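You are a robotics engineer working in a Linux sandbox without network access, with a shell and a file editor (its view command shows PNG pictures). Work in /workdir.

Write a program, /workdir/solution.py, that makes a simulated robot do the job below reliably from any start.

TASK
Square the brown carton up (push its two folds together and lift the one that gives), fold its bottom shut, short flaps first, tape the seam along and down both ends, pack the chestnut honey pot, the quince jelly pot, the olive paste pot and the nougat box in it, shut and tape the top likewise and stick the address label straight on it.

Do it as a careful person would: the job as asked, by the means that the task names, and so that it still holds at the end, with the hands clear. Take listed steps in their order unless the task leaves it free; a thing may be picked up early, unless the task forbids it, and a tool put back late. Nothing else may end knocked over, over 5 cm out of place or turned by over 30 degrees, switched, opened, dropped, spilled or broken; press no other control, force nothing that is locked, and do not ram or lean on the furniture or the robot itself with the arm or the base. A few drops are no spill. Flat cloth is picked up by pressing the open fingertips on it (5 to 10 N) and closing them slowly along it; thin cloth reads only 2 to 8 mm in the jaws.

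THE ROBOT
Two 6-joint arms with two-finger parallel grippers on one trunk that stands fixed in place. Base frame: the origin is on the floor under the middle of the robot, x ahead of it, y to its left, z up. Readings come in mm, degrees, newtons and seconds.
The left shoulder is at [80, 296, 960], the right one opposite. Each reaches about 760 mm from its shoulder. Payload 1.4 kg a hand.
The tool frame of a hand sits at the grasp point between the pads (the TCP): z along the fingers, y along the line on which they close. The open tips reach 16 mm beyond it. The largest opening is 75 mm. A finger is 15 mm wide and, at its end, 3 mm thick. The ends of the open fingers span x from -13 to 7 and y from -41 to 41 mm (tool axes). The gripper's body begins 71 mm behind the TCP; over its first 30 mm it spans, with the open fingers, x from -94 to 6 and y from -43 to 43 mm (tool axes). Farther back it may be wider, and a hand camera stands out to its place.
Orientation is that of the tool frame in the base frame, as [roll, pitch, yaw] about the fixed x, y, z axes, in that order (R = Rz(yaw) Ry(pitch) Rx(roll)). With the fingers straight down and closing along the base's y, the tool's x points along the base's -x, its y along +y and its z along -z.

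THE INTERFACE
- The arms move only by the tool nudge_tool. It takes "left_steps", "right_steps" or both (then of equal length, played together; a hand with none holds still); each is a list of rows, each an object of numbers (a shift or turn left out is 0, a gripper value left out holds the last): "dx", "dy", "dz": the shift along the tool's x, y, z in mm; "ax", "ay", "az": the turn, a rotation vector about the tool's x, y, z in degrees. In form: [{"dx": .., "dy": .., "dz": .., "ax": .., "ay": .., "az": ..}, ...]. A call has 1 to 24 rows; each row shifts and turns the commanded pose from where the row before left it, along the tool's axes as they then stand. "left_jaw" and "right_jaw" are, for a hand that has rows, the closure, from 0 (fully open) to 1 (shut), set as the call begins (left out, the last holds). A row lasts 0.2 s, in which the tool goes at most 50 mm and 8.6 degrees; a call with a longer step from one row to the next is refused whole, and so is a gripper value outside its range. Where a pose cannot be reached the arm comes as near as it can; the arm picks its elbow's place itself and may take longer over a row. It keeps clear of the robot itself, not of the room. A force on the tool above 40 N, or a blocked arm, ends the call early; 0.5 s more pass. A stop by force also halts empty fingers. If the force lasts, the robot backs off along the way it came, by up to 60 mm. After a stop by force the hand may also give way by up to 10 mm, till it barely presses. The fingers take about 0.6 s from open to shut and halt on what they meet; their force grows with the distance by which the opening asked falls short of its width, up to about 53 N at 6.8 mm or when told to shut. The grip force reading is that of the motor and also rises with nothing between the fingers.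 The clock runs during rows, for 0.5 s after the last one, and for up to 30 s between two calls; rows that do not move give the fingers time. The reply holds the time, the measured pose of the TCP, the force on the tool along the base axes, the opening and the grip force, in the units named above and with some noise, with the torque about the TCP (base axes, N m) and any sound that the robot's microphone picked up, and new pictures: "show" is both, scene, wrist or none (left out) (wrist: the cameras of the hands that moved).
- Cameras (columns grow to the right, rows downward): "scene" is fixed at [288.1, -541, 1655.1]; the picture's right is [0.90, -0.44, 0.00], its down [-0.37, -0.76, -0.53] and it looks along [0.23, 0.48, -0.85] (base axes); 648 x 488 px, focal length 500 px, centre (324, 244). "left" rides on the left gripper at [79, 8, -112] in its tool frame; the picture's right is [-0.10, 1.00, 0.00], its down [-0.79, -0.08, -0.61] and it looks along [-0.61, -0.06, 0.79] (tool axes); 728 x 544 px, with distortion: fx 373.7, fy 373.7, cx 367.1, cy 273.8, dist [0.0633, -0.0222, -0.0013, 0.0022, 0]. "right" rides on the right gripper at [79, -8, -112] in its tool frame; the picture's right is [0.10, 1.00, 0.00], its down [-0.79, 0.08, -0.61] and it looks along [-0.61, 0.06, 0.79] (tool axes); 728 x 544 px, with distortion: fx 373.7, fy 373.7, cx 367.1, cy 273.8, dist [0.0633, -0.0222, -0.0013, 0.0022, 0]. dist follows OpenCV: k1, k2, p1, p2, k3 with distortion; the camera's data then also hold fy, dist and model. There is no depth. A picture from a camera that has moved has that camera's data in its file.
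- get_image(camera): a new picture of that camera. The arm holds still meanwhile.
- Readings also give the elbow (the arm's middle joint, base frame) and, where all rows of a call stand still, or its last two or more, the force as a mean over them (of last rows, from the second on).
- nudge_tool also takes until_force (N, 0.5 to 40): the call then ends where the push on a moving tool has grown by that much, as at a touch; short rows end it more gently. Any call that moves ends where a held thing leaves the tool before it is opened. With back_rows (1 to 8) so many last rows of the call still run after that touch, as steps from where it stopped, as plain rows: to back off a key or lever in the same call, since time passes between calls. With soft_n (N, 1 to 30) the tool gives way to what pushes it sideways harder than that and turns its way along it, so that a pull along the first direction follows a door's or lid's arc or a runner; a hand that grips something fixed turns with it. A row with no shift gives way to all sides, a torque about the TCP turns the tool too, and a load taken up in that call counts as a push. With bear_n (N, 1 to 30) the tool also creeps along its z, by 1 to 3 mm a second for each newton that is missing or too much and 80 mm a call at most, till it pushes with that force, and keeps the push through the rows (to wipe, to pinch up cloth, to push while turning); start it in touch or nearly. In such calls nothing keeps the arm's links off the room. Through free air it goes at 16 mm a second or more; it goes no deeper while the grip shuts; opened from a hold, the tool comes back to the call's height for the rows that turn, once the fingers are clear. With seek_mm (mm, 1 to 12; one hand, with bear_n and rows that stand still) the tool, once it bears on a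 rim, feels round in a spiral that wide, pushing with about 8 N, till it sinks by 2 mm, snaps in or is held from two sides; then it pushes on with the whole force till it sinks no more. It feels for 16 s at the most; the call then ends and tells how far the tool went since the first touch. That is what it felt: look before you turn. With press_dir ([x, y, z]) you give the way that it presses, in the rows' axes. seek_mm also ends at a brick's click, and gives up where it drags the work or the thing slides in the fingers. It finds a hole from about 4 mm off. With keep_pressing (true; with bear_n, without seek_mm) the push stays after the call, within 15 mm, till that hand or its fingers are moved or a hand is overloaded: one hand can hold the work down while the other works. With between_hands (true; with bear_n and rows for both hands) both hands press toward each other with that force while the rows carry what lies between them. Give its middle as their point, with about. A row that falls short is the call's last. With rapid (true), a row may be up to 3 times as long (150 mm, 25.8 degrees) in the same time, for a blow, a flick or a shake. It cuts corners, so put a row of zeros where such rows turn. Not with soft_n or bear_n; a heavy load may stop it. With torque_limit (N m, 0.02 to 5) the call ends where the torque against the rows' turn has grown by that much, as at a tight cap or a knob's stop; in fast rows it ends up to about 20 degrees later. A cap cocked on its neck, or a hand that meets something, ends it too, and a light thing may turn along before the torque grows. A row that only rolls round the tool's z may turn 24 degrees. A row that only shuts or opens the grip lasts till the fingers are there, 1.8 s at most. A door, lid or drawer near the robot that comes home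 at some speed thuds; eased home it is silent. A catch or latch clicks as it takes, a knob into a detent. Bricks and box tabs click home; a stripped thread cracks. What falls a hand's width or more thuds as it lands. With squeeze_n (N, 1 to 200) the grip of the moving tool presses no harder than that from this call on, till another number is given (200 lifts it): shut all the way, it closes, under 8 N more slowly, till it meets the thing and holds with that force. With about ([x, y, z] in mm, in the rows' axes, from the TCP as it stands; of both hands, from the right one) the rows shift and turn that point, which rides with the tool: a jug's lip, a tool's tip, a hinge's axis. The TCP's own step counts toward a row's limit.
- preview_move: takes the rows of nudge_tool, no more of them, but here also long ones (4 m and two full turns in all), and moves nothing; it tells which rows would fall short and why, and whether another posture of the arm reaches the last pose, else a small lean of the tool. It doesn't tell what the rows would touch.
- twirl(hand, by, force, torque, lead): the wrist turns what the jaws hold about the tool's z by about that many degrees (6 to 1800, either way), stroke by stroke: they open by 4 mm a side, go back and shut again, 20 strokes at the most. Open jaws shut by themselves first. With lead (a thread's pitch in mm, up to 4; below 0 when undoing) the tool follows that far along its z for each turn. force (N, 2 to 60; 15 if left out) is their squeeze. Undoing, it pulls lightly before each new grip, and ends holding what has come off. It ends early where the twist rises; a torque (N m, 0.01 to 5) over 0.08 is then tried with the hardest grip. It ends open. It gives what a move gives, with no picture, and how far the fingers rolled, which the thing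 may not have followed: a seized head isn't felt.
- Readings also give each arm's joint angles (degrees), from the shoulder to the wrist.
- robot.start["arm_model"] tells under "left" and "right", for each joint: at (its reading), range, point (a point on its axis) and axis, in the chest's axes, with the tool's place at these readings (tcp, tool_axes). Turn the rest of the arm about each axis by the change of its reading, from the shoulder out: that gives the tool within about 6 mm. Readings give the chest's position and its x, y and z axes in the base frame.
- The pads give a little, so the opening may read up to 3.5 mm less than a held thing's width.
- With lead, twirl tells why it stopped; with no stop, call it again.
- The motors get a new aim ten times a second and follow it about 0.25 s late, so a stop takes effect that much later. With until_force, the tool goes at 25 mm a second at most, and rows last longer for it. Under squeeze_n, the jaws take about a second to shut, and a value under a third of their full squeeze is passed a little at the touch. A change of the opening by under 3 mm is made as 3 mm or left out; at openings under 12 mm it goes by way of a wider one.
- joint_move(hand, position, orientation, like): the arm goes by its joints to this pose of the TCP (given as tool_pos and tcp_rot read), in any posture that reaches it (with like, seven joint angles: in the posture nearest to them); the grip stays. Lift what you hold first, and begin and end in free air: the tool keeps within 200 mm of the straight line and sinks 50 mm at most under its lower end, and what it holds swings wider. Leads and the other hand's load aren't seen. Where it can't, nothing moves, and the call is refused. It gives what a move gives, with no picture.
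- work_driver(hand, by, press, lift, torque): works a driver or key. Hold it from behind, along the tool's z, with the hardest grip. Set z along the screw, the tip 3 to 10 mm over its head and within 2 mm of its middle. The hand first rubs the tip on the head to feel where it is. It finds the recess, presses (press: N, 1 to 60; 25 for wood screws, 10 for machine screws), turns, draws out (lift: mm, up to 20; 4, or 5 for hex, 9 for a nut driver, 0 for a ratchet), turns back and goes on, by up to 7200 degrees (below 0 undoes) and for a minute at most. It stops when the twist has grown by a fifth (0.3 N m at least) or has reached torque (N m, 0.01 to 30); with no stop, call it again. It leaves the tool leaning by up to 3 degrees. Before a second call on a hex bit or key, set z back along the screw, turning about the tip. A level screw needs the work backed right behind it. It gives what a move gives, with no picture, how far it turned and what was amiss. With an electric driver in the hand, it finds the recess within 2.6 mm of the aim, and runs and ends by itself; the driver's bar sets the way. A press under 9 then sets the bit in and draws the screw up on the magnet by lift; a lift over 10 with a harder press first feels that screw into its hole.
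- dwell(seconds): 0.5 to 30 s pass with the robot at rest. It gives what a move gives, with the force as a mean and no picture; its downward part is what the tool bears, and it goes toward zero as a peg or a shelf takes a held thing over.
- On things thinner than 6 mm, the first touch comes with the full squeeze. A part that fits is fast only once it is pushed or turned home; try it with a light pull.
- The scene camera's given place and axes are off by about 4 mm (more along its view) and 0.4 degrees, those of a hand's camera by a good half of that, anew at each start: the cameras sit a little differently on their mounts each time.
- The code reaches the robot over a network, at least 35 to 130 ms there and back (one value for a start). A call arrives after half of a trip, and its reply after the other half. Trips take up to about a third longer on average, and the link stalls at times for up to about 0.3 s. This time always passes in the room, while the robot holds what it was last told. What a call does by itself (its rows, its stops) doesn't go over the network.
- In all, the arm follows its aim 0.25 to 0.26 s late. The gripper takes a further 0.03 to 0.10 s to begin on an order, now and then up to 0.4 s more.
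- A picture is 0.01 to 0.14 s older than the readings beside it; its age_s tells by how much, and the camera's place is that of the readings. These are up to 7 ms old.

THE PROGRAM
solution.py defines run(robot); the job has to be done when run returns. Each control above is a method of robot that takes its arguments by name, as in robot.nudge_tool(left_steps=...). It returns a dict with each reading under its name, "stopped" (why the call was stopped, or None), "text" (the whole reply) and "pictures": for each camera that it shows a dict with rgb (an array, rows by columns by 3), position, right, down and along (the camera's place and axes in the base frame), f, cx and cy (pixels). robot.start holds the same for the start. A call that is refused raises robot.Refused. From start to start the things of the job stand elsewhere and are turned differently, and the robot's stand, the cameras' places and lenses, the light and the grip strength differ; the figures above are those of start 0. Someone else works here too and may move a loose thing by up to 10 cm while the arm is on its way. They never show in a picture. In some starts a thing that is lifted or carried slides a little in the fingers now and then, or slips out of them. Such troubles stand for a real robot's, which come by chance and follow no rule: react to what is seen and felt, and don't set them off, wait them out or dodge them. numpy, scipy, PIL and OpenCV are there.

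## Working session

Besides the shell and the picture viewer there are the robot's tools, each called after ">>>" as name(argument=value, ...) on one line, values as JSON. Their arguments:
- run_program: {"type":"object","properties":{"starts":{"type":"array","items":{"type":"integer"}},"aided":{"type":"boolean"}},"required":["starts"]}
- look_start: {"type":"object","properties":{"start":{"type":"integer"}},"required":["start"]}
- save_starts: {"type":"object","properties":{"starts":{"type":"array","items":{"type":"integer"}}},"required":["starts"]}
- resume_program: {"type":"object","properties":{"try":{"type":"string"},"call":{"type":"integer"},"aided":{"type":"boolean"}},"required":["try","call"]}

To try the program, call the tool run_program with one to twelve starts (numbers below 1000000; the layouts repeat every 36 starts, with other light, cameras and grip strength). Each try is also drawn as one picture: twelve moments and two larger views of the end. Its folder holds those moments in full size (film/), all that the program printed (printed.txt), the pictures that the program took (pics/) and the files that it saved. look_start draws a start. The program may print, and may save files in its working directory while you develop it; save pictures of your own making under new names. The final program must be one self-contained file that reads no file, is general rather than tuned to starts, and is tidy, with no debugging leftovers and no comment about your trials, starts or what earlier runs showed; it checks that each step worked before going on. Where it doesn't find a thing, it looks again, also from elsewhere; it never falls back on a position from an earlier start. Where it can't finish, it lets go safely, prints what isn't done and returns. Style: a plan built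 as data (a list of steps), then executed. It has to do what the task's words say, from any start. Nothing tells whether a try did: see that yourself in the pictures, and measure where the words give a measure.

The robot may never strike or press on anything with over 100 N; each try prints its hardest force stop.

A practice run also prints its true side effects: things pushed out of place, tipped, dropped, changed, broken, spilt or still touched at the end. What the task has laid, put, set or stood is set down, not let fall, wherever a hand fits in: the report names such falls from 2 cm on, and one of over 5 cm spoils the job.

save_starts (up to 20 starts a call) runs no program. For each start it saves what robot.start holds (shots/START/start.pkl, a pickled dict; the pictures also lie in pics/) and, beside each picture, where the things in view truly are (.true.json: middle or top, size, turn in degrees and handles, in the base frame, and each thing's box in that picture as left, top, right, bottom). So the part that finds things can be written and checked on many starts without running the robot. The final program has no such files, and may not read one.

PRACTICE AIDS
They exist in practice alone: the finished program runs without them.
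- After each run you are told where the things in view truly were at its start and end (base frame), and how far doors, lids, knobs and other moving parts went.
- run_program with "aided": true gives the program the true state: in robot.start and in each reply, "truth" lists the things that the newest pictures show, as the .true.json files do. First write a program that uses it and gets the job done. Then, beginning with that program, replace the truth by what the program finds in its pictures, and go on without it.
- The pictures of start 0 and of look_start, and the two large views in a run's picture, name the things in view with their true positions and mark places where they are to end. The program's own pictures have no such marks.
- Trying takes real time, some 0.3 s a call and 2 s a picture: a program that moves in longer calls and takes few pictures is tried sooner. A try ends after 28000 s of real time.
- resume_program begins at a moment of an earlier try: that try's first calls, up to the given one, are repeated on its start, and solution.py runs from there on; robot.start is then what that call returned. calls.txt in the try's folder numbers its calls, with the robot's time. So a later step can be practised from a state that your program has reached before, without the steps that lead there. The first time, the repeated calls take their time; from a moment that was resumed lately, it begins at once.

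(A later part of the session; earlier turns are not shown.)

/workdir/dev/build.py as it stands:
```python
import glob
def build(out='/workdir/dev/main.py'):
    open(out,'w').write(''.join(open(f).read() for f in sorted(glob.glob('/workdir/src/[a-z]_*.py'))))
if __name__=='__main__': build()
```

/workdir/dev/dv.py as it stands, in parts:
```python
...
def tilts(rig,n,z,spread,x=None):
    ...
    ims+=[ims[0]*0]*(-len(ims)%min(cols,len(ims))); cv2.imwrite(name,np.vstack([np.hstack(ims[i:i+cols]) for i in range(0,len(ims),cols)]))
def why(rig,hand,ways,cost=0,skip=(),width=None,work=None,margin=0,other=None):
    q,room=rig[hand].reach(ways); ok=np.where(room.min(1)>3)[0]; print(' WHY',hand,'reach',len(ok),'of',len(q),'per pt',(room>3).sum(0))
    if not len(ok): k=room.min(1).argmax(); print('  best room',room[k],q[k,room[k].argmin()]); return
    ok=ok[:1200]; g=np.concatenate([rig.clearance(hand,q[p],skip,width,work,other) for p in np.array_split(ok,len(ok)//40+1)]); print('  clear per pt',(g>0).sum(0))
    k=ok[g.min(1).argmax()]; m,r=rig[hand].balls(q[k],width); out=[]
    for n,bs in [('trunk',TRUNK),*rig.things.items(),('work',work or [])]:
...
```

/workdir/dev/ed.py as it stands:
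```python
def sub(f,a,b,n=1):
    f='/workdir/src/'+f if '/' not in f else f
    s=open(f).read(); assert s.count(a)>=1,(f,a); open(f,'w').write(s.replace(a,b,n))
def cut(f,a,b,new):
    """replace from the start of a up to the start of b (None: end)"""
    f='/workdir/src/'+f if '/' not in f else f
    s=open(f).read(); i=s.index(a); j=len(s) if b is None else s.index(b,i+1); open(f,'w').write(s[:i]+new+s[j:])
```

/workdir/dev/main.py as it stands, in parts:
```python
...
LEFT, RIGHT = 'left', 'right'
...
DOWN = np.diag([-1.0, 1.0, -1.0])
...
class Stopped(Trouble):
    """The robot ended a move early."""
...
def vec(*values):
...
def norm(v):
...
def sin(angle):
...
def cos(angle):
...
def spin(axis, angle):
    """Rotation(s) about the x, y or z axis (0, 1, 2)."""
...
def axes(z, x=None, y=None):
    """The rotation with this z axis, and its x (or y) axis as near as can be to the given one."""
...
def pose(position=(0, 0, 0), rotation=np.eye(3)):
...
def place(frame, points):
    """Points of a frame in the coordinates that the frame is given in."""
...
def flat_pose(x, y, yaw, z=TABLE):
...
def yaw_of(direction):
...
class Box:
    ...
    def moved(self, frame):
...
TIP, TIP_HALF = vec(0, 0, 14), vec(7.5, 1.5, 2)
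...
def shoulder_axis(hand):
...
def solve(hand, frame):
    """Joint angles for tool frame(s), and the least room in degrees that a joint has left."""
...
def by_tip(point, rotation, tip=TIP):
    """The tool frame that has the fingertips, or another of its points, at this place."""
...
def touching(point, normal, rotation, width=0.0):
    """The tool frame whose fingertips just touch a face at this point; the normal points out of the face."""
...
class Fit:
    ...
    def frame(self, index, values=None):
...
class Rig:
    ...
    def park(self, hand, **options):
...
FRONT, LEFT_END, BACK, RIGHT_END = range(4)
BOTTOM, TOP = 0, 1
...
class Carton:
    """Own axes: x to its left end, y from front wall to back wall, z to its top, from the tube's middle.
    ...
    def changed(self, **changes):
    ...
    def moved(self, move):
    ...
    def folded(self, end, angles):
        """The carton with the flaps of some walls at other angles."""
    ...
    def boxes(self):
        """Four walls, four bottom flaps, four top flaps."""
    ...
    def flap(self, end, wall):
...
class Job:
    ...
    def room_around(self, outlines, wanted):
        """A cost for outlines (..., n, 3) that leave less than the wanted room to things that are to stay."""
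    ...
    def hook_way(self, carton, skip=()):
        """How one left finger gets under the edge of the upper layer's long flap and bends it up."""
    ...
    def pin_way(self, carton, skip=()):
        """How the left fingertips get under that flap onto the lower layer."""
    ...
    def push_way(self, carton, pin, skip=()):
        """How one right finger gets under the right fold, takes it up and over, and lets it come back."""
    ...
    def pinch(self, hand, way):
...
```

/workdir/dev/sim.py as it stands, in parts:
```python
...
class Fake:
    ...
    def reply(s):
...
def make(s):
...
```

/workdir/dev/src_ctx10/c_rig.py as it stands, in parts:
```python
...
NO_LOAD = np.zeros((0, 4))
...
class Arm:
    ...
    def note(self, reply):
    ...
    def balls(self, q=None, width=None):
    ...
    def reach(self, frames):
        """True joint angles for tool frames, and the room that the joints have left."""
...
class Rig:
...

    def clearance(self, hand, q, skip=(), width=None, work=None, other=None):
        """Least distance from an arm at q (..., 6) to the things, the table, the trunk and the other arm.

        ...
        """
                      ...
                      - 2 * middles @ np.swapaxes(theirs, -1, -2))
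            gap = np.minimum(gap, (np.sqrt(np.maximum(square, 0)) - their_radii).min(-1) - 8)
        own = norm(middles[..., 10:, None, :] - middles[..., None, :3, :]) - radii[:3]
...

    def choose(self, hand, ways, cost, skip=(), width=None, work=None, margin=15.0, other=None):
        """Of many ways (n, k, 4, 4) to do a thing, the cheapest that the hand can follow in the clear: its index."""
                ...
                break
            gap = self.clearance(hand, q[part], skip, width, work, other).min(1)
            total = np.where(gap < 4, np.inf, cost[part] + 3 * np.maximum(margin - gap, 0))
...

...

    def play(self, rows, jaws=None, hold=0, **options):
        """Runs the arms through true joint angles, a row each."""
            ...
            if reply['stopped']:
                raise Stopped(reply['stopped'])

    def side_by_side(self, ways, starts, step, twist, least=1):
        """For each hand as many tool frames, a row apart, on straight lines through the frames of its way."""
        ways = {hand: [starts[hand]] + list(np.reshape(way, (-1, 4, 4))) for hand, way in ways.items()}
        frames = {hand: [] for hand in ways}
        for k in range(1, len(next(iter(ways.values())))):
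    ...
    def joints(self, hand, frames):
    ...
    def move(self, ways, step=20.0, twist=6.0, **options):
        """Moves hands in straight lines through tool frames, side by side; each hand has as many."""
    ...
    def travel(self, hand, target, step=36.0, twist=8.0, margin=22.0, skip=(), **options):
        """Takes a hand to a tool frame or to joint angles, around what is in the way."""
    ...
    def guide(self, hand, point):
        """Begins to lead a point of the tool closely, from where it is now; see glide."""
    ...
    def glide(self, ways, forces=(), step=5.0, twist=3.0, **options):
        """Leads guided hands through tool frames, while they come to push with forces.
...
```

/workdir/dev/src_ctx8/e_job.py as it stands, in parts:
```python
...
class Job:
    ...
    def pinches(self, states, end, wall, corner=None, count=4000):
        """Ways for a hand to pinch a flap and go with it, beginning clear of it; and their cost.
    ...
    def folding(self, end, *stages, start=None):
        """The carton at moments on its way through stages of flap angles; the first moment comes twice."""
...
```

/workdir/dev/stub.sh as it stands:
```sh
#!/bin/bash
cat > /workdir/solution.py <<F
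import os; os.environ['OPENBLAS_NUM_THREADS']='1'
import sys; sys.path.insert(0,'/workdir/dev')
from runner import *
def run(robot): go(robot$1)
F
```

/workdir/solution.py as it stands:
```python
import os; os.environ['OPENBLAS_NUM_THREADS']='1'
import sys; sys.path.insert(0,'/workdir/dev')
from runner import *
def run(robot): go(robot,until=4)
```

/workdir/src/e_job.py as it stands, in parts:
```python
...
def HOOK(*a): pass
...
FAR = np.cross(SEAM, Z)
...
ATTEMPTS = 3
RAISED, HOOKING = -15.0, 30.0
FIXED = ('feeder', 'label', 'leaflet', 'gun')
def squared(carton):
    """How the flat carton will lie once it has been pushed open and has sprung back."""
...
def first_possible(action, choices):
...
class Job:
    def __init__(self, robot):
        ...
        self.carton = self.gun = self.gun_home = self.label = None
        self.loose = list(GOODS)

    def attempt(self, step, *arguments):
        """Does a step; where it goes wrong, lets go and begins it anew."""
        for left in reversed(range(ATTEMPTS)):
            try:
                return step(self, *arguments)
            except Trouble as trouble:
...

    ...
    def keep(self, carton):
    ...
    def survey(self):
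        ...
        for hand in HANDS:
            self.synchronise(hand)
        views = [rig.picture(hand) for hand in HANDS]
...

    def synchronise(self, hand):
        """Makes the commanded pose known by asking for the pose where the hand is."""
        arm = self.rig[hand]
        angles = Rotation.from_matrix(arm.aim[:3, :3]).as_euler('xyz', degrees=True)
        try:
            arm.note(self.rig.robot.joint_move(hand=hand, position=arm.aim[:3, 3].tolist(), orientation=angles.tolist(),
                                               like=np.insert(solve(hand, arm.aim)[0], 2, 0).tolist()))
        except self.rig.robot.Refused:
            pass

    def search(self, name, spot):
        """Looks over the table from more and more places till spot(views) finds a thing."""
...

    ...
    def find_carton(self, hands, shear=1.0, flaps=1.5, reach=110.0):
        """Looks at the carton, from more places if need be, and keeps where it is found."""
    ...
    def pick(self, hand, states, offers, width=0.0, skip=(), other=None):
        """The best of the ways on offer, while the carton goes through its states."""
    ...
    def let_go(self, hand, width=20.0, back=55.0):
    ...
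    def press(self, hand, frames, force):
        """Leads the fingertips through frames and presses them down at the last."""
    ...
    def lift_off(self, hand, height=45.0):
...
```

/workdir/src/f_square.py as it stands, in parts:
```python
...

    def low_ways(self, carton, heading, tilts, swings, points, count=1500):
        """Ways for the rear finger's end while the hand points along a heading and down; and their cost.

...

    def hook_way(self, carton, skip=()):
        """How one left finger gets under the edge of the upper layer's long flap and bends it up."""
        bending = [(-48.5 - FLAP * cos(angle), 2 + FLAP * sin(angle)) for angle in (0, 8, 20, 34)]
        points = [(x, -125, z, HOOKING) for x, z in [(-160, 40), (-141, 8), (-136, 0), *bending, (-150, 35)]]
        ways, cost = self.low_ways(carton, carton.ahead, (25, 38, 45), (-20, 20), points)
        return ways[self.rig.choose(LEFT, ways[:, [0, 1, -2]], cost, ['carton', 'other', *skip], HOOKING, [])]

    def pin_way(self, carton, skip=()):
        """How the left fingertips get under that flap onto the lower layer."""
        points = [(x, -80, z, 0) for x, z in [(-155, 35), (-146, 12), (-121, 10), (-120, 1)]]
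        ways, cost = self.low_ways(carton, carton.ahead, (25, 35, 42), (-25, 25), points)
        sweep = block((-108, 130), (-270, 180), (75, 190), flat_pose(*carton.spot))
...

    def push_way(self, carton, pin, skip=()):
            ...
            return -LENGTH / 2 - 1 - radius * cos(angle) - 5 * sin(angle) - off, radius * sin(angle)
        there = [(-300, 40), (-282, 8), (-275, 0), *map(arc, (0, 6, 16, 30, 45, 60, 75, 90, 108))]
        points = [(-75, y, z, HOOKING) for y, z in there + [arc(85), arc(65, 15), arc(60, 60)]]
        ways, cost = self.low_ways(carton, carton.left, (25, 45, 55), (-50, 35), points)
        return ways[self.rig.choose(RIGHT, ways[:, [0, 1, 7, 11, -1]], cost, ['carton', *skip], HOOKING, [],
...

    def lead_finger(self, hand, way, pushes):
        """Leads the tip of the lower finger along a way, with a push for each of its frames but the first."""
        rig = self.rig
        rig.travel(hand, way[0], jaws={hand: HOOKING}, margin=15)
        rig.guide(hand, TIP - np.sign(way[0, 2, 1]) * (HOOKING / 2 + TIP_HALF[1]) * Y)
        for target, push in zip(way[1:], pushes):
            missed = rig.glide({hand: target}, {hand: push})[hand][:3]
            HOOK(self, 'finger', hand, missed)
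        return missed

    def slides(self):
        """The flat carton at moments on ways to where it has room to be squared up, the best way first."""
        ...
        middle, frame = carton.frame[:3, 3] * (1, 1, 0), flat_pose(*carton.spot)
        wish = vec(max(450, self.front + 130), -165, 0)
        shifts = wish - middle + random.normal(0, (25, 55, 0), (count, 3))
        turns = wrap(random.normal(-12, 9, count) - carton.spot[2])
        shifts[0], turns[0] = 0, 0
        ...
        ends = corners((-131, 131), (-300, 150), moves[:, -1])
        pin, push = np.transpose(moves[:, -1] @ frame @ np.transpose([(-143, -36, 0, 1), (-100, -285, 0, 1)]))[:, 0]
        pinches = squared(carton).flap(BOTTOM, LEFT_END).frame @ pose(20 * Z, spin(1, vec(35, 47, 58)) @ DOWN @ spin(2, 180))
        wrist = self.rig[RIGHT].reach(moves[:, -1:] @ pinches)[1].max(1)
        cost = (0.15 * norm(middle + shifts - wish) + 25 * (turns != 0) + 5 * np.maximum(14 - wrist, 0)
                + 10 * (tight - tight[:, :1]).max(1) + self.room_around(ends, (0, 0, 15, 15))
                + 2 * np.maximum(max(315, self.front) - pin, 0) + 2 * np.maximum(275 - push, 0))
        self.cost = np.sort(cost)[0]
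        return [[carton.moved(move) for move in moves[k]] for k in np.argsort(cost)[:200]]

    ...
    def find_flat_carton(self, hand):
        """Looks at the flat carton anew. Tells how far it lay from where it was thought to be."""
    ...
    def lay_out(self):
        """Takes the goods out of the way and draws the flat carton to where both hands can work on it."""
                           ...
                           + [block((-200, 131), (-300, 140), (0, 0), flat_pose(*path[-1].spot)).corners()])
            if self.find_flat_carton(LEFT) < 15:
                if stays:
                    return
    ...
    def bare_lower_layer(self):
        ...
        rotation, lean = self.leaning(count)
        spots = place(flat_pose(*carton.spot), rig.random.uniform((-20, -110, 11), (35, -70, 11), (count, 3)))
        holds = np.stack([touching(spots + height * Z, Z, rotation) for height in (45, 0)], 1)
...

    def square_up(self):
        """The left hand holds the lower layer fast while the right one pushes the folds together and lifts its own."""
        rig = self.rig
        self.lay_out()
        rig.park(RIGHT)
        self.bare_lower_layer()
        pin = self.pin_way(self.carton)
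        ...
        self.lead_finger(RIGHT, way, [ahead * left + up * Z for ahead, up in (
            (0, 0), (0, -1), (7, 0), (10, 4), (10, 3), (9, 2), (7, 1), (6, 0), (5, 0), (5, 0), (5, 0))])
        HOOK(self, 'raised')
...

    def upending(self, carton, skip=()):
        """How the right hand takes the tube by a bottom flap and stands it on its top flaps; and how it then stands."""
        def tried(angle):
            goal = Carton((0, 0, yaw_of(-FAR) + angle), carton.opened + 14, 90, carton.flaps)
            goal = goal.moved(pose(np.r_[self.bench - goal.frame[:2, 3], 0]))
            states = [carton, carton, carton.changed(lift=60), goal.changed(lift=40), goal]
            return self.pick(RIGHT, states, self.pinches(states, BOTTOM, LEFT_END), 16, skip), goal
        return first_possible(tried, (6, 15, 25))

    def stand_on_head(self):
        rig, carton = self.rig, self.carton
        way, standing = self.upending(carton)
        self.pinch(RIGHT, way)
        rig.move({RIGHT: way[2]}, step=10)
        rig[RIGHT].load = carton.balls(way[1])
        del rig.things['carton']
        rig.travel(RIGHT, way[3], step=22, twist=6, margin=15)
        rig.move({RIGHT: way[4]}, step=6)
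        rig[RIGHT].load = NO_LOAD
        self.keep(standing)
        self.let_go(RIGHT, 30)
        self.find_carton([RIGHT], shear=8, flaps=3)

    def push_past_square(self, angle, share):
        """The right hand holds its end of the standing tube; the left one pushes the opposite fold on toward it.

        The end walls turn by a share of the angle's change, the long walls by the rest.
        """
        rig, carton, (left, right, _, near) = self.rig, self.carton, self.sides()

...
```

```bash
cd /workdir && sed -n '/^>> 3/,$p' runs/082_start13/log.txt | grep tip | cut -c1-170 | head -12; echo; sed -n '/^>> 3/,$p' runs/082_start26/log.txt | grep -v '^left\|^right\|^slide\|l tip\|r p\[' | cut -c1-150 | head -60
```

```text
    l tip [-140.8 -125.9   10.1] miss [ 0.7  2.1 -0.7] F [-4.2  5.3  1. ]
    l tip [-135.1 -125.     1. ] miss [-0.   1.2  0.5] F [-6.8  6.   5.8]
    l tip [-126.4 -123.1    4.5] miss [-2.2 -0.7 -1. ] F [-8.4  4.7  0.3]
    l tip [-123.4 -123.7   21.4] miss [-4.5 -0.1 -6.6] F [-4.9 -1.2 -5.9]
    l tip [-118.1 -123.2   37.7] miss [-5.6 -0.6 -6.5] F [-6.6 -2.5 -5.4]
    l tip [-105.3 -122.7   58.1] miss [-9.5 -1.1 -9.3] F [-10.    6.   -1.8]
    l tip [-136.8 -129.6   15.4] miss [-3.3  5.8 -6. ] F [-3.1  4.2  0.6]
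    l tip [-135.6 -128.9    3.7] miss [ 0.4  5.1 -2.2] F [-4.9  2.8  4.6]
    l tip [-119.2 -119.1   10.4] miss [-9.4 -4.7 -7. ] F [-3.8  4.9  2.2]
    l tip [-112.5 -119.5   28. ] miss [-15.3  -4.3 -13.3] F [-3.7  0.3 -2.3]
    l tip [-105.9 -119.6   44.4] miss [-17.8  -4.2 -13.3] F [-1.1 -1.1 -4.9]
    l tip [-103.8 -120.4   65.9] miss [-11.   -3.4 -17.2] F [-8.4  7.7 -2.9]

>> 3 square the carton up 144s
  #169 right hand out of reach, approached as far as the arm can: row 2 (row 2: the arm would meet the other arm; short by 5.0 mm and 0.0 degrees)
  #170 right hand out of reach, approached as far as the arm can: row 1 (row 1: the arm would meet the other arm; short by 21.0 mm and 2.0 degrees)
RETRY the finger does not get under the flap
   [pinned] #249 bB-16 fB-0 lB-1 rB0 lw2 bT0 fT0 rT0
       l p[ 329.8 -123.2  729.7] lag[-20.9  12.6 -28.8] [ 2.1  9.2 -0.9] F[-6.2  1.9 25.6] w0.0 q[ 71  57  89  11 116 -46]
    r tip [ -76.3 -273.6    8.2] miss [ 0.4 -8.   1.7] F [-0.8 -0.8  1.9]
    r tip [ -76.7 -273.8    1.8] miss [ 0.9 -0.8  0. ] F [-0.4 -7.7 10.8]
    r tip [ -76.4 -260.3    5.5] miss [  0.6 -10.3  -3.6] F [ 0.7 -4.1 -1.1]
    r tip [ -75.9 -248.6   33.2] miss [  0.1 -21.2 -14.6] F [ 0.1 -5.4 -4. ]
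    r tip [ -73.5 -236.2   65.4] miss [ -2.3 -28.3 -19.8] F [-0.  -1.1 -4.6]
    r tip [ -70.1 -220.4   97.9] miss [ -5.8 -29.2 -17.3] F [-1.4 -0.3 -3.7]
    r tip [ -68.1 -202.3  120.8] miss [ -7.8 -22.4  -8.5] F [ 1.  -2.5 -3.3]
    r tip [ -64.  -170.9  141.1] miss [-11.8 -21.6  -5.1] F [ 2.  -1.6 -2.9]
    r tip [ -65.4 -136.5  149.3] miss [-10.4 -18.8   1.1] F [-1.  -1.5 -3.3]
    r tip [-71.5 -93.2 157.9] miss [ -4.4 -22.5  -3.5] F [ 2.3 -1.7  0.1]
    r tip [-74.9 -43.2 150. ] miss [ -0.9 -25.1  -3.2] F [-3.1 -3.1  1.4]
   [raised] #262 bB-12 fB-0 lB-1 rB-4 lw110 bT0 fT0 rT0
       l p[ 330.8 -123.4  729.8] lag[-21.9  12.8 -28.9] [ 2.1  9.4 -0.6] F[-5.1  4.6 23.7] w0.0 q[ 71  57  89  10 116 -46]
  STOP#264 stopped in row 19 (left hand): the force on the tool passed its limit at 40 N (the readings are from after the
RETRY stopped in row 19 (left hand): the force on the tool passed its limit at 40 N (the readings are from after the stop); the commanded pose is now 
RETRY the flat carton is not to be seen
3 square the carton up: Trouble('the flat carton is not to be seen') @attempt/square_up/lay_out/find_flat_carton
   [fail] #280 bB-15 rB-1 C[517,-95,722] y-116 t0 bT0 rT-0
```

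```bash
cd /workdir && ls runs/082_start26/pics | grep png | tail -22 | tr '\n' ' '; sed -n 260,268p runs/082_start26/calls.txt; sed -n '/^>> 3/,$p' runs/082_start26/log.txt | grep -A3 'raised'
```

```text
165_left.png 182_scene.png 184_left.png 185_scene.png 187_left.png 227_scene.png 230_left.png 231_scene.png 233_left.png 249_scene.png 251_left.png 276_scene.png 278_right.png 279_scene.png 293_scene.png 300_scene.png 302_left.png 304_left.png 306_left.png 309_scene.png 310_left.png 311_right.png 260 423.5 s nudge_tool
261 426.1 s nudge_tool
262 426.2 s get_image
263 430.8 s dwell
264 435.0 s nudge_tool
265 436.5 s nudge_tool
266 437.7 s nudge_tool
267 439.9 s nudge_tool
268 445.1 s nudge_tool
   [raised] #262 bB-12 fB-0 lB-1 rB-4 lw110 bT0 fT0 rT0
       l p[ 330.8 -123.4  729.8] lag[-21.9  12.8 -28.9] [ 2.1  9.4 -0.6] F[-5.1  4.6 23.7] w0.0 q[ 71  57  89  10 116 -46]
       r p[ 396.1 -103.8  891.6] lag[ -5.2  -4.9 -69.6] [-2.8  1.4  0.5] F[-4.  -1.8  1.4] w30.1 q[ 12  21 117  16  51  44]
  STOP#264 stopped in row 19 (left hand): the force on the tool passed its limit at 40 N (the readings are from after the
```

```bash
cd /workdir/dev && python - <<'E'
from ed import *
sub('f_square.py',"for angle in (0, 8, 20, 34)]","for angle in (0, 8, 20, 34, 49)]")
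sub('f_square.py',"*bending, (-150, 35)]]","*bending, (-145, 48)]]")
sub('f_square.py',"[(-155, 35), (-146, 12), (-121, 10), (-120, 1)]","[(-152, 35), (-142, 12), (-114, 10), (-113, 1)]")
sub('f_square.py',"points = [(-75, y, z, HOOKING)","points = [(-92, y, z, HOOKING)")
cut('f_square.py','    def lead_finger','    def slides','''    def lead_finger(self, hand, way, pushes):
        """Leads the tip of the lower finger along a way, with a push at each frame but the first. Tells what it missed."""
        rig, missed = self.rig, []
        rig.travel(hand, way[0], jaws={hand: HOOKING}, margin=15)
        rig.guide(hand, TIP - np.sign(way[0, 2, 1]) * (HOOKING / 2 + TIP_HALF[1]) * Y)
        for target, push in zip(way[1:], pushes):
            missed.append(rig.glide({hand: target}, {hand: push})[hand][:3])
            HOOK(self, 'finger', hand, missed[-1])
        return np.array(missed)

''')
cut('f_square.py',"        spots = place(flat_pose(*carton.spot), rig.random.uniform((-20, -110","    def square_up",'''        spots = place(flat_pose(*carton.spot), rig.random.uniform((0, -170, 11), (80, -90, 11), (count, 3)))
        holds = np.stack([touching(spots + height * Z, Z, rotation) for height in (45, 0)], 1)
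        hold = holds[rig.choose(RIGHT, holds, lean, ['carton'], 0, [], other=rig.joints(LEFT, way[-2:-1]), apart=45)]
        rig.travel(LEFT, way[0], jaws={LEFT: HOOKING}, margin=15)
        rig.travel(RIGHT, hold[0], jaws={RIGHT: 0}, margin=15)
        self.press(RIGHT, hold, 10)
        pushes = [ahead * carton.ahead + up * Z for ahead, up in ((0, 0), (0, -1), (4, 0), (5, 5), (5, 5), (5, 4), (6, 3), (0, 0))]
        for _ in range(ATTEMPTS):
            if (self.lead_finger(LEFT, way, pushes)[3:5] @ carton.ahead).mean() > -11:
                break
        self.keep(carton.folded(BOTTOM, {BACK: RAISED}))
        self.lift_off(RIGHT)

''')
sub('f_square.py',"(0, 0), (0, -1), (7, 0), (10, 4), (10, 3), (9, 2), (7, 1), (6, 0), (5, 0), (5, 0), (5, 0))])","(0, 0), (0, -1), (6, 0), (8, 3), (8, 2), (8, 2), (8, 1), (6, 0), (4, 0), (4, 0), (4, 0))])")
sub('f_square.py',"""        pinches = squared(carton).flap(BOTTOM, LEFT_END).frame @ pose(20 * Z, spin(1, vec(35, 47, 58)) @ DOWN @ spin(2, 180))
        wrist = self.rig[RIGHT].reach(moves[:, -1:] @ pinches)[1].max(1)
        cost = (0.15 * norm(middle + shifts - wish) + 25 * (turns != 0) + 5 * np.maximum(14 - wrist, 0)
""","""        cost = (0.15 * norm(middle + shifts - wish) + 25 * (turns != 0)
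""")
cut('f_square.py',"    def upending","    def push_past_square",'''    def upending(self, carton, skip=()):
        """How the right hand stands the tube on its top flaps by the raised flap, and bends that straight again.

        Also tells how the tube then stands.
        """
        def tried(angle):
            goal = Carton((0, 0, yaw_of(FAR) + angle), carton.opened + 14, 90, carton.flaps)
            goal = goal.moved(pose(np.r_[self.bench - goal.frame[:2, 3], 0]))
            states = [carton, carton, carton.changed(lift=60), goal.changed(lift=40),
                      *self.folding(BOTTOM, {BACK: 14}, {BACK: 0}, start=goal)[1:]]
            return self.pick(RIGHT, states, self.pinches(states, BOTTOM, BACK), 16, skip), states[-1]
        return first_possible(tried, (6, 15, -5))

    def stand_on_head(self):
        rig, carton = self.rig, self.carton
        way, standing = self.upending(carton)
        self.pinch(RIGHT, way)
        rig.move({RIGHT: way[2]}, step=10)
        rig[RIGHT].load = carton.balls(way[1])
        del rig.things['carton']
        rig.travel(RIGHT, way[3], step=22, twist=6, margin=15)
        rig.move({RIGHT: way[4]}, step=6)
        rig[RIGHT].load = NO_LOAD
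        self.keep(standing)
        rig.move({RIGHT: way[5:]}, step=7, twist=3.5)
        self.let_go(RIGHT, 30)
        self.find_carton([RIGHT], shear=8, flaps=(3, 3, 8, 3))

''')
sub('e_job.py',"RAISED, HOOKING = -15.0, 30.0","RAISED, HOOKING = -24.0, 30.0")
cut('e_job.py',"    def synchronise","    def search","")
sub('e_job.py',"self.synchronise(hand)","rig.synchronise(hand)")
sub('c_rig.py',"    def play(self",'''    def synchronise(self, hand):
        """Makes the commanded pose known by asking for the pose where the hand is."""
        arm = self[hand]
        arm.aim = arm.read
        angles = Rotation.from_matrix(arm.aim[:3, :3]).as_euler('xyz', degrees=True)
        with suppress(self.robot.Refused):
            arm.note(self.robot.joint_move(hand=hand, position=arm.aim[:3, 3].tolist(), orientation=angles.tolist(),
                                           like=np.insert(solve(hand, arm.aim)[0], 2, 0).tolist()))

    def play(self''')
sub('c_rig.py',"""                raise Stopped(reply['stopped'])
""","""                raise Stopped(reply['stopped'])
            if 'out of reach' in reply['text']:
                for hand in aims:
                    self.synchronise(hand)
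                raise Stopped('an arm has fallen short')
""")
sub('c_rig.py',"width=None, work=None, other=None):\n        \"\"\"Least","width=None, work=None, other=None, apart=8.0):\n        \"\"\"Least")
sub('c_rig.py',"their_radii).min(-1) - 8)","their_radii).min(-1) - apart)")
sub('c_rig.py',"work=None, margin=15.0, other=None):","work=None, margin=15.0, **others):")
sub('c_rig.py',"skip, width, work, other).min(1)","skip, width, work, **others).min(1)")
sub('/workdir/dev/dv.py',"margin=0,other=None):","margin=0,other=None,apart=0):")
E
cd .. && grep -n "choose(" src/*.py | grep -v "other=" | cut -c1-170; python dev/build.py && cd dev && (time OMP_NUM_THREADS=1 OPENBLAS_NUM_THREADS=1 UNTIL=5 python sim.py) 2>&1 | cut -c1-150 | grep -v ' ok'; grep -h '^slide' /tmp/sim_*.txt | awk 'NR%2' | head -20;  for s in 0 1 9 23; do tail -1 /tmp/sim_$s.txt; done
```

```text
src/c_rig.py:161:    def choose(self, hand, ways, cost, skip=(), width=None, work=None, margin=15.0, **others):
src/f_square.py:21:        return ways[self.rig.choose(LEFT, ways[:, [0, 1, -2]], cost, ['carton', 'other', *skip], HOOKING, [])]
src/f_square.py:28:        return ways[self.rig.choose(LEFT, ways[:, :-1], cost, ['carton', 'other', *skip], 0, [sweep])]
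src/f_square.py:38:        return ways[self.rig.choose(RIGHT, ways[:, [0, 1, 7, 11, -1]], cost, ['carton', *skip], HOOKING, [],
src/h_goods.py:56:            k = rig.choose(LEFT, ways, cost + 0.1 * np.abs(tilt), [name], 2 * body.half[1] + 6)
src/i_tape.py:23:        way = ways[rig.choose(RIGHT, ways, 0.5 * np.abs(lean) + 0.3 * np.abs(along + 215), ['gun'], 55, [])]
src/i_tape.py:100:        way = ways[rig.choose(LEFT, ways, 30 * (1 + sight[:, 2]), ['carton'], 0, self.carton.boxes(), 25, passing)]
src/j_label.py:18:        k = rig.choose(LEFT, ways, dip + 0.3 * np.abs(swing), ['feeder', 'label', 'carton'], 14,
Still running in the background as job /tmp/bash_jobs.1000/6cf11572e332 (pid 4905).
```

```bash
cd /workdir; cat /tmp/bash_jobs.1000/6cf11572e332/stdout | tail -n +8; ls -lt /tmp/sim_*.txt | head -5; kill -- -$(cat /tmp/bash_jobs.1000/6cf11572e332/pid); sed -n 1,14p /tmp/sim_0.txt | cut -c1-250
```

```text
src/j_label.py:18:        k = rig.choose(LEFT, ways, dip + 0.3 * np.abs(swing), ['feeder', 'label', 'carton'], 14,
-rw-r--r-- 1 agent agent 117209 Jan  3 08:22 /tmp/sim_14.txt
-rw-r--r-- 1 agent agent 113018 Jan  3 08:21 /tmp/sim_13.txt
-rw-r--r-- 1 agent agent 112910 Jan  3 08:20 /tmp/sim_12.txt
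-rw-r--r-- 1 agent agent  81257 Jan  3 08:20 /tmp/sim_11.txt
-rw-r--r-- 1 agent agent  96272 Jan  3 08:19 /tmp/sim_10.txt
>> find the other things 2 0.1
table 300 538.0 bench [ 420. -120.] [405. -45.]
>> lay the carton out 9 0.4
 WHY right reach 0 of 4000 per pt [1037 1345 1538    0    0   12  812 2990 2300  586]
  best room [-41.5 -28.1 -35.4 -35.  -20.1  10.1  22.1  22.5  22.3  22.1] [ 55.1  77.1  47.4 129.4 133.5  56.4]
 WHY right reach 0 of 4000 per pt [ 993 1265 1488    0    2  203 1568 2575 2181 1386]
  best room [-30.7 -18.8 -26.9 -28.7 -12.7   9.7   9.6  10.3   9.8   9.6] [ 58.1  67.9  61.6 118.5 137.4  53. ]
 WHY right reach 0 of 4000 per pt [1000 1322 1511    0    0    0  153 3278 2237   60]
  best room [-41.3 -27.8 -35.2 -77.  -62.5 -22.2   7.7  27.8  17.2   5.3] [ 33.   76.2  13.8 122.9 146.5 -80.5]
 WHY right reach 0 of 4000 per pt [1012 1279 1439    0    0   19  816 2915 2215  595]
  best room [-48.2 -31.4 -38.6 -45.5 -29.6   7.   22.4  22.6  22.5  22.4] [ 56.1  82.9  33.8 136.  131.8  56.6]
 WHY right reach 0 of 4000 per pt [1079 1346 1492    0    6  205 1501 2535 2161 1337]
  best room [-36.9 -23.6 -31.5 -35.  -16.7  10.1   9.9  10.5  10.1   9.9] [ 58.4  73.1  50.5 124.7 135.1  54.1]
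 WHY right reach 0 of 4000 per pt [1000 1262 1421    0    0    0  126 3268 2176   50]
```

```bash
cd /workdir/dev && python - <<'E'
from ed import *
sub('f_square.py',"yaw_of(FAR) + angle","yaw_of(-FAR) + angle")
sub('f_square.py',"np.argsort(cost)[:200]","np.argsort(cost)[np.arange(15) ** 2]")
sub('i_tape.py',"self.carton.boxes(), 25, passing)","self.carton.boxes(), 25, other=passing)")
E
cd .. && python dev/build.py && cd dev && (time OMP_NUM_THREADS=1 OPENBLAS_NUM_THREADS=1 UNTIL=5 timeout 200 python sim.py) 2>&1 | cut -c1-150 | grep -v ' ok'; for s in 0 1 3 5 9 11 13 23 26; do grep -m1 '^slide' /tmp/sim_$s.txt; tail -1 /tmp/sim_$s.txt | cut -c1-200; done
```

```text
29 stand it on its head: the right hand has no room at [ 291. -135.  882.] @stand_on_head/upending/first_possible/tried/pick/_c [113c 723r 23p 8s asid
31 stand it on its head: the right hand has no room at [ 325. -231.  877.] @stand_on_head/upending/first_possible/tried/pick/_c [102c 740r 21p 7s asid
33 stand it on its head: the right hand has no room at [ 280. -304.  881.] @stand_on_head/upending/first_possible/tried/pick/_c [117c 809r 23p 5s asid
34 square the carton up: the right hand has no room at [ 329. -403.  782.] @square_up/push_way/_c [80c 533r 19p 4s aside2 b[ 420 -120] p[380 -55]]

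real	1m41.464s
user	3m7.487s
sys	0m9.115s
slide [441. -71.  17.] [463.6 -24.2 -16.8] 35
   grasp [-0. -0. -0.  0. -0.  0.] 2.9
slide [495. -92. -10.] [445.7 -74.6   1.8] 80
   grasp [-0. -0.  0.  0. -0. -0.] 2.9
slide [ 395. -130.    0.] [458.5 -92.3 -11.4] 63
   grasp [-0.  0.  0.  0. -0. -0.] 2.9
slide [368. -72.   5.] [510.9 -81.8 -35.1] 86
   grasp [-0.  0. -0. -0.  0.  0.] 2.9
slide [ 485. -195.    7.] [450.5 -90.6   2.5] 35
   grasp [-0. -0.  0. -0. -0.  0.] 2.9
slide [326. -43.  19.] [442.4 -33.9 -14.4] 279
   grasp [ 0. -0.  0. -0. -0. -0.] 2.9
slide [ 400. -224.  -11.] [ 479.  -134.8  -22.1] 32
   grasp [ 0.  0.  0.  0.  0. -0.] 2.9
slide [ 446. -173.   28.] [412.1 -83.7   2.2] 62
   grasp [-0.  0. -0. -0.  0. -0.] 2.9
slide [487. -55.  15.] [480.4 -62.7 -22.1] 10
   grasp [ 0.  0. -0. -0.  0. -0.] 2.9
```

```bash
cd /workdir/dev && cat > t26.py <<'E'
from sim import *
VERBOSE[0]=False
job=make(3); rig=job.rig; del rig.things['unknown']; job.bench=BENCH
import io
for raised in (-24,-36):
  for yaw in (-25,-10,5,20):
    print('raised',raised,'yaw',yaw,' y=-250..-50')
    for x in (420,460,500):
        row=[]
        for y in (-250,-200,-150,-100,-50):
            c=Carton((x,y,yaw),52).folded(BOTTOM,{BACK:raised}); job.keep(c)
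            with contextlib.redirect_stdout(io.StringIO()):
                try: job.upending(c); r='%2d/%2d'%tuple(rig.chosen[:2])
                except Trouble: r='  -  '
                f=Carton((x,y,yaw)); job.keep(f)
                if raised==-24:
                  for n,fn in (('h',lambda:job.hook_way(f)),('p',lambda:job.pin_way(f)),('r',lambda:job.push_way(f,job.pin_way(f)))):
                    try: fn(); r+=n
                    except Trouble: r+='.'
            row.append(r)
        print('  ',x,' | '.join(row))
E
OMP_NUM_THREADS=1 OPENBLAS_NUM_THREADS=1 timeout 500 python t26.py
```

```text
raised -24 yaw -25  y=-250..-50
   420   -  ... |  8/ 9... |  6/ 9... |  7/ 9... |  6/ 9...
   460   -  .pr |  5/ 9.pr |  6/ 8hpr |  7/ 8hpr |  7/ 8hpr
   500  5/ 5.pr |  5/ 9hpr |  7/ 8hpr |  6/ 9hpr |  7/ 8hpr
raised -24 yaw -10  y=-250..-50
   420   -  ... |   -  ... |   -  .pr |  5/ 9hpr |  7/ 8.pr
   460   -  ... |  5/ 5.pr |  5/ 5hpr |  5/ 9hpr |  6/ 9hpr
   500   -  ... |  5/ 5.p. |  6/ 9.pr |  7/ 9hpr |  7/ 8hpr
raised -24 yaw 5  y=-250..-50
   420   -  ... |   -  ... |   -  ... |   -  .pr |  5/ 9hpr
   460  7/ 5... |  5/ 5... |   -  ... |  5/ 5.pr |  6/ 9hpr
   500  6/ 5... |  5/ 5... |  6/ 9... |  5/ 4.pr |  6/ 9hpr
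raised -24 yaw 20  y=-250..-50
   420  8/ 5... |  7/ 5... |  8/ 5... |  5/ 5... |   -  .pr
   460  8/ 5... |  6/ 5... | 10/ 5... |  8/ 5... |  7/ 5.pr
   500  8/ 5... |  8/ 4... |  6/ 5... |  6/ 9... |  7/ 8.pr
raised -36 yaw -25  y=-250..-50
   420   -   |  6/ 9 |  7/ 7 |  7/ 8 |  7/ 8
   460  5/ 9 | 10/ 9 |  7/ 8 |  7/ 9 |  6/ 9
   500  6/ 9 |  6/ 9 |  6/ 9 |  7/ 8 |  7/ 8
raised -36 yaw -10  y=-250..-50
   420   -   |  5/ 9 |  5/ 9 |  7/ 8 |  7/ 8
   460  6/ 5 |  5/ 5 |  5/ 9 |  6/ 9 |  7/ 8
   500  5/ 8 |  8/ 8 |  7/ 9 |  7/ 9 |  7/ 8
raised -36 yaw 5  y=-250..-50
   420  7/ 5 | 10/ 5 |  5/ 4 |  6/ 9 |  6/ 9
   460  6/ 5 |  5/ 5 |  7/ 9 |  6/ 9 |  7/ 8
   500  7/ 5 |  5/ 5 |  6/ 9 |  7/ 8 |  7/ 8
raised -36 yaw 20  y=-250..-50
   420  7/ 5 |  5/ 5 |  6/ 5 |  7/ 8 |  6/ 8
   460  7/ 5 |  5/ 5 |  8/ 5 |  6/ 9 |  7/ 8
   500  7/ 5 |  7/ 5 |  5/ 5 |  6/ 9 |  7/ 8
```

```bash
cd /workdir/dev && cat > t27.py <<'E'
from sim import *
job=make(3); rig=job.rig; del rig.things['unknown']; job.bench=BENCH
for spot in ((460,-100,-10),(460,-200,-25)):
    c=Carton(spot,52).folded(BOTTOM,{BACK:-24}); job.keep(c)
    w,_=job.upending(c); q,r=rig[RIGHT].reach(w); print(np.c_[q,r].round().astype(int)[[0,1,2,3,4,7]])
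for spot in ((500,-150,-10),(420,-150,-10),(460,-200,-10),(460,-100,5)):
    try: job.hook_way(Carton(spot))
    except Trouble: pass
for spot in ((420,-100,-25),(460,-150,5),(500,-250,-10)):
    try: job.pin_way(Carton(spot))
    except Trouble: pass
E
OMP_NUM_THREADS=1 OPENBLAS_NUM_THREADS=1 timeout 500 python t27.py
```

```text
right [ 5.2  9.2 46.4] [353.4 -93.1 876.1] [ 87.2  33.5 -35.6] [ 29.6 -37.9 -87.6]
[[ 62   2 167 -52 128 -60   8]
 [ 54  17 160 -61 121 -64  15]
 [ 54  -2 156 -38 121 -64  19]
 [ 16 -13 119  42 108  69  46]
 [ 16 -12 127  33 108  69  47]
 [ 24  29  75  83 121  74   5]]
 WHY right reach 9 of 4000 per pt [ 953 1032 1124 3089 3180 3192 2906  405 2161 3005]
  clear per pt [9 9 9 9 9 9 9 9 9 9]
  gaps [34.5  9.2  9.2  9.3  9.2  9.2  9.2  9.2  9.2  9.2] z [ 93.    6.3 -36.3] [ 27.7 -35.5 -89.3] [(9, 'work', 6, 'pt', 7, 'ball', 38), (30, 'work', 5, 'pt', 7, 'ball', 42), (48, 'work', 7, 'pt', 7, 'ball', 26)]
right [ 8.5  9.2 37.3] [ 358.5 -166.4  876.1] [ 92.9   2.1 -37.1] [ 30.1 -28.1 -91.1]
[[ 60  -1 164 -35 142 -48  10]
 [ 50  13 161 -52 134 -57  14]
 [ 49  -6 156 -28 134 -57  19]
 [  9  -9 115  41  96  55  47]
 [  9  -8 123  32  96  55  52]
 [ 22  30  73  80 118  63   8]]
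 WHY left reach 0 of 1500 per pt [52 26  0]
  best room [43.3 31.   0.5] [ 67.   78.8  27.3  35.8 114.4 -34.2]
 WHY left reach 31 of 1500 per pt [122  84  31]
  clear per pt [ 0  0 31]
  gaps [-11.5 -11.8  46. ] z [ 55.2 -29.9 -77.8] [ 55.2 -29.9 -77.8] [(-12, 'trunk', 0, 'pt', 1, 'ball', 24), (38, 'other', [2, 9, 33]), (47, 'trunk', 1, 'pt', 0, 'ball', 2)]
 WHY left reach 0 of 1500 per pt [0 0 0]
  best room [-31.5 -29.4 -25.2] [ 76.9  75.8  38.4  45.2 129.9 149.2]
 WHY left reach 0 of 1500 per pt [1 0 0]
  best room [  3.6   0.3 -13.9] [ 68.2  84.9  13.8  50.9 123.6 -18.8]
 WHY left reach 762 of 1500 per pt [762 762 762]
  clear per pt [  0   0 317]
  gaps [-11.3  -2.3   0.3] z [ 28.7 -33.3 -89.8] [ 28.7 -33.3 -89.8] [(-11, 'trunk', 0, 'pt', 0, 'ball', 10), (0, 'work', 0, 'pt', 2, 'ball', 18), (82, 'trunk', 1, 'pt', 1, 'ball', 2)]
 WHY left reach 0 of 1500 per pt [0 0 0]
  best room [ 2.7  0.8 -7.1] [ 69.9  90.7  13.8  46.2 119.6 -15.9]
 WHY left reach 0 of 1500 per pt [0 0 0]
  best room [-27.4 -26.5 -26.7] [ 71.5  82.9  27.3  45.1 123.9 145. ]
```

```bash
cd /workdir/dev && python - <<'E'
from ed import *
sub('f_square.py',"{BACK: 14}, {BACK: 0}, start","{BACK: 0}, {BACK: -8}, start")
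sub('f_square.py',"wish = vec(max(450, self.front + 130), -165, 0)","wish = vec(max(460, self.front + 135), -140, 0)")
sub('f_square.py',"random.normal(-12, 9, count)","random.normal(-15, 9, count)")
cut('f_square.py',"        pin, push = np.transpose(moves","        self.cost",'''        pin, push, wrist = (moves[:, -1] @ frame @ (x, y, 0, 1) for x, y in ((-135, -80), (-92, -285), (-220, -122)))
        cost = (0.15 * norm(middle + shifts - wish) + 25 * (turns != 0)
                + 10 * (tight - tight[:, :1]).max(1) + self.room_around(ends, (0, 0, 15, 15))
                + 2 * np.maximum([self.front - pin[:, 0], 265 - push[:, 0], 215 - wrist[:, 0],
                                  norm(wrist[:, :2] - shoulder_axis(LEFT)[:2]) - 535], 0).sum(0))
''')
sub('f_square.py',"[(x, -125, z, HOOKING)","[(x, -122, z, HOOKING)")
E
cd .. && python dev/build.py && cd dev && (time OMP_NUM_THREADS=1 OPENBLAS_NUM_THREADS=1 UNTIL=5 timeout 200 python sim.py) 2>&1 | cut -c1-150 | grep -v ' ok'; for s in $(seq 0 35); do echo $s $(grep -m1 '^slide' /tmp/sim_$s.txt) $(grep -c '^slide' /tmp/sim_$s.txt) a$(grep -c aside /tmp/sim_$s.txt) w$(grep -c WHY /tmp/sim_$s.txt) $(grep '^right' /tmp/sim_$s.txt | tail -1 | cut -c6-25); done
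```

```text
3 square the carton up: the right hand has no room at [ 300. -372.  779.] @square_up/push_way/_c [62c 423r 17p 8s aside0 b[ 420 -120] p[380 -55]]

real	1m45.535s
user	3m18.614s
sys	0m8.803s
0 slide [441. -71. 17.] [488.4 -40.7 -25. ] 29 2 a1 w0 [24.3 9.2 21.6] [3
1 slide [495. -92. -10.] [431.5 -66.7 2.3] 45 2 a1 w0 [14.7 9.2 20.2] [
2 slide [ 445. -230. 0.] [ 483. -190.9 -28.7] 104 2 a3 w0 [13.9 9.2 21.8] [
3 slide [ 395. -130. 0.] [ 472.5 -101. -9.1] 69 2 a0 w8 [46.2 20.4 0. ] [
4 slide [ 395. -130. 0.] [ 452.7 -118.6 -8. ] 34 2 a3 w0 [14.5 9.2 20.9] [
5 slide [368. -72. 5.] [499.3 -77.1 -32.6] 44 2 a1 w0 [23.9 9.2 23.4] [3
6 slide [414. -73. 7.] [463.3 -40.1 -8.9] 71 2 a2 w0 [15.4 9.2 19.3] [3
7 slide [ 444. -202. 16.] [ 477.7 -140.4 -23. ] 36 2 a3 w0 [14.3 9.2 20.4] [
8 slide [449. -50. 13.] [459.4 -24.6 -0.5] 31 2 a1 w0 [14.6 9.2 18.2] [
9 slide [ 485. -195. 7.] [422.9 -57.3 7. ] 29 2 a3 w0 [13.6 9.2 22.5] [
10 slide [374. -22. -1.] [455.2 -13.3 -4.6] 140 2 a2 w4 [15.1 9.2 19. ] [3
11 slide [326. -43. 19.] [494.3 -36.8 -24.1] 222 2 a1 w4 [21.1 9.2 20.7] [3
12 slide [ 422. -163. -14.] [ 472.1 -116. -19.5] 33 2 a3 w0 [15.4 9.2 19.9] [
13 slide [ 400. -224. -11.] [ 468.2 -124.6 -23.7] 34 2 a2 w0 [14. 9.2 22.4] [
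14 slide [443. -60. -4.] [514.5 -56.3 -37.2] 28 2 a2 w0 [15.7 9.2 24.1] [
15 slide [ 401. -194. 82.] [ 466.1 -104.5 -20.7] 32 2 a2 w0 [13.8 9.2 21.1] [3
16 slide [395. -80. 0.] [463.2 -56.7 -6.1] 56 2 a2 w1 [14.3 9.2 18.7] [
17 slide [ 471. -125. 5.] [466.2 -76. -23.3] 35 2 a3 w0 [17.7 9.2 21.1] [3
18 slide [395. -80. 0.] [465.9 -52.7 -6.7] 58 2 a2 w3 [17. 9.2 18.8] [3
19 slide [ 398. -171. -10.] [ 454.8 -140.3 -12.1] 127 2 a2 w0 [14.6 9.2 21. ] [
20 slide [ 495. -130. 0.] [483.4 -87.4 -27. ] 28 2 a3 w0 [18.4 9. 21.3] [3
21 slide [ 474. -200. 0.] [ 487.4 -143.5 -29. ] 36 2 a2 w0 [15.6 9.2 20.6] [
22 slide [ 471. -181. -15.] [456.7 -58.2 4.2] 25 2 a2 w0 [14.3 9.2 17.7] [
23 slide [ 446. -173. 28.] [416. -59.7 9.6] 41 2 a3 w0 [11.9 8.9 28.9] [
24 slide [ 301. -122. -8.] [ 440.1 -164. -13.3] 106 2 a2 w1 [14.3 9.2 23.6] [
25 slide [ 359. -144. 11.] [444.4 -93.5 -12.3] 50 2 a2 w2 [14.8 9.2 21.7] [
26 slide [487. -55. 15.] [492.4 -64.2 -24.9] 26 2 a1 w0 [21.6 9.2 20.7] [3
27 slide [ 444. -172. 7.] [ 481.7 -135.9 -27.5] 35 2 a3 w0 [14.9 9.2 20.4] [
28 slide [467. -48. 3.] [478.9 -11.5 -12.3] 33 2 a1 w0 [15.2 9.2 19.3] [3
29 slide [ 442. -141. -14.] [440.4 -44.4 9.5] 28 2 a2 w0 [13.3 9.2 19.8] [3
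30 slide [485. -49. 14.] [511.5 -65.3 -19.3] 25 2 a1 w0 [14. 9.2 19.4] [
31 slide [ 395. -130. 0.] [439.5 -93.3 -2.4] 83 2 a2 w0 [13.7 9.2 20.8] [
32 slide [ 399. -138. -5.] [415.4 -43.1 14.4] 55 2 a3 w0 [10.6 8.3 32.7] [
33 slide [ 445. -180. 0.] [ 463.7 -141.7 -24. ] 59 2 a3 w0 [14.6 9.2 21.6] [
34 slide [ 454. -152. -15.] [ 482.5 -132.6 -15.1] 51 2 a2 w0 [15.7 9.2 20.1] [
35 slide [ 469. -167. 1.] [493.9 -61.1 -0.2] 26 2 a2 w0 [13.5 9.2 20.2] [3
```

```bash
cd /workdir/dev && grep -A2 WHY /tmp/sim_3.txt | cut -c1-260 | tail -9; grep -A2 WHY /tmp/sim_10.txt | cut -c1-260 | head -3;  grep -A2 WHY /tmp/sim_11.txt | cut -c1-260 | head -3; grep -A2 WHY /tmp/sim_18.txt | cut -c1-260 | head -3; grep ^slide /tmp/sim_3.txt
```

```text
  clear per pt [588 388 719 330 713]
  gaps [33.3  3.9 36.3  6.7 60.2] z [ 10.4  42.2 -90.1] [ 10.4  42.2 -90.1] [(4, 'gun', 0, 'pt', 1, 'ball', 48), (4, 'gun', 2, 'pt', 1, 'ball', 48), (7, 'other', [3, 26, 7])]
 WHY right reach 672 of 1500 per pt [742 734 709 726 672]
  clear per pt [594 350 669 245 663]
  gaps [29.7 -1.5 32.7  0.4 55. ] z [  2.5  43.  -90.2] [  2.5  43.  -90.2] [(-2, 'gun', 2, 'pt', 1, 'ball', 48), (-1, 'gun', 0, 'pt', 1, 'ball', 48), (0, 'other', [3, 26, 7])]
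--
 WHY right reach 760 of 1500 per pt [807 788 779 779 760]
  clear per pt [477 364 695 295 732]
  gaps [31.1  0.4 31.4  1.6 52.1] z [  2.3  44.1 -89.7] [  2.3  44.1 -89.7] [(0, 'gun', 2, 'pt', 1, 'ball', 50), (2, 'gun', 0, 'pt', 1, 'ball', 50), (2, 'other', [3, 26, 7])]
 WHY right reach 698 of 1500 per pt [745 759 749 767 698]
  clear per pt [657 261 698 236 698]
  gaps [17.7  0.2 28.7  1.6 64.2] z [ -7.3  44.2 -89.4] [ -7.3  44.2 -89.4] [(0, 'gun', 0, 'pt', 1, 'ball', 50), (2, 'other', [3, 26, 7]), (4, 'gun', 2, 'pt', 1, 'ball', 50)]
 WHY left reach 0 of 1500 per pt [ 0  7 31]
  best room [-3.4  7.6 21.8] [ 84.8  84.1  20.9  69.8 133.6  18.5]
 WHY right reach 741 of 1500 per pt [790 779 770 780 741]
 WHY right reach 726 of 1500 per pt [749 757 752 758 726]
  clear per pt [648 373 726 322 726]
  gaps [30.   3.5 28.5  4.6 61.2] z [  3.8  44.2 -89.6] [  3.8  44.2 -89.6] [(3, 'gun', 2, 'pt', 1, 'ball', 48), (5, 'other', [3, 26, 7]), (6, 'gun', 1, 'pt', 1, 'ball', 50)]
slide [ 395. -130.    0.] [ 472.5 -101.    -9.1] 69
slide [ 472.5 -101.    -9.1] [ 453.  -108.1  -11. ] 44
```

```bash
cd /workdir/dev && python - <<'E'
from ed import *
cut('f_square.py','    def low_ways','    def hook_way','''    def low_ways(self, carton, heading, tilts, swings, points, width, count=2500):
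        """Ways for the rear finger's end through points in the flat carton's axes; and their cost.

        The hand points down and along a heading. High above the table it may come to point a little otherwise.
        """
        random, points = self.rig.random, np.array(points, float)
        share = np.maximum(points[:, 2] - 65, 0) / 85
        tilt = random.uniform(*tilts[::2], (count, 1)) + share * random.uniform(0, 30, (count, 1))
        swing = random.uniform(*swings, (count, 1)) + share * random.uniform(-25, 25, (count, 1))
        flip = random.choice([-1, 1], (count, 1, 1))
        rotation = axes(spin(2, swing) @ heading * sin(tilt)[..., None] - cos(tilt)[..., None] * Z, y=flip * heading)
        ways = by_tip(place(flat_pose(*carton.spot), points), rotation, vec(-1, 0, 15) - (3 + width / 2) * flip * Y)
        return ways, np.abs(tilt[:, 0] - tilts[1]) + 20 * np.abs(swing).max(1) / np.abs(swings).max()

''')
sub('f_square.py',"[(x, -122, z, HOOKING) for","[(x, -122, z) for")
sub('f_square.py',"(-20, 20), points)","(-20, 20), points, HOOKING)")
sub('f_square.py',"[(x, -80, z, 0) for","[(x, -80, z) for")
sub('f_square.py',"(-25, 25), points)","(-25, 25), points, 0)")
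sub('f_square.py',"[(-92, y, z, HOOKING) for","[(-92, y, z) for")
sub('f_square.py',"(-50, 35), points)","(-50, 35), points, HOOKING)")
sub('f_square.py',"there = [(-300, 40), (-282, 8)","there = [(-295, 40), (-281, 8)")
sub('f_square.py',"HOOKING, [],\n                                    other=self.rig[LEFT].reach(pin[-1])[0])]","HOOKING, [],\n                                    other=self.rig[LEFT].reach(pin[-1])[0], apart=18)]")
sub('f_square.py',"""            if self.find_flat_carton(LEFT) < 15:
""","""            if self.find_flat_carton(LEFT) < 15:
""")
sub('f_square.py',"        self.lay_out()\n        rig.park(RIGHT)\n","        if self.find_flat_carton(LEFT) > 15 or self.troubled:\n            self.lay_out()\n        rig.park(RIGHT)\n")
sub('e_job.py',"        for left in reversed(range(ATTEMPTS)):\n            try:","        for left in reversed(range(ATTEMPTS)):\n            self.troubled = left < ATTEMPTS - 1\n            try:")
sub('e_job.py',"self.loose = list(GOODS)","self.loose, self.troubled = list(GOODS), False")
E
cd .. && python dev/build.py && cd dev && (time OMP_NUM_THREADS=1 OPENBLAS_NUM_THREADS=1 UNTIL=9 timeout 500 python sim.py) 2>&1 | cut -c1-150 | grep -v ' ok'; for s in $(seq 0 35); do echo -n "$s:w$(grep -c WHY /tmp/sim_$s.txt) "; done
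```

```text
real	5m0.316s
user	9m38.120s
sys	0m9.655s
0:w0 1:w0 2:w0 3:w0 4:w0 5:w0 6:w0 7:w0 8:w0 9:w0 10:w0 11:w4 12:w0 13:w0 14:w0 15:w0 16:w0 17:w0 18:w0 19:w0 20:w0 21:w0 22:w0 23:w0 24:w1 25:w0 26:w0 27:w0 28:w0 29:w0 30:w0 31:w0 32:w0 33:w0 34:w0 35:w0 
```

```bash
cd /workdir && dev/stub.sh
```

```text
(no output)
```

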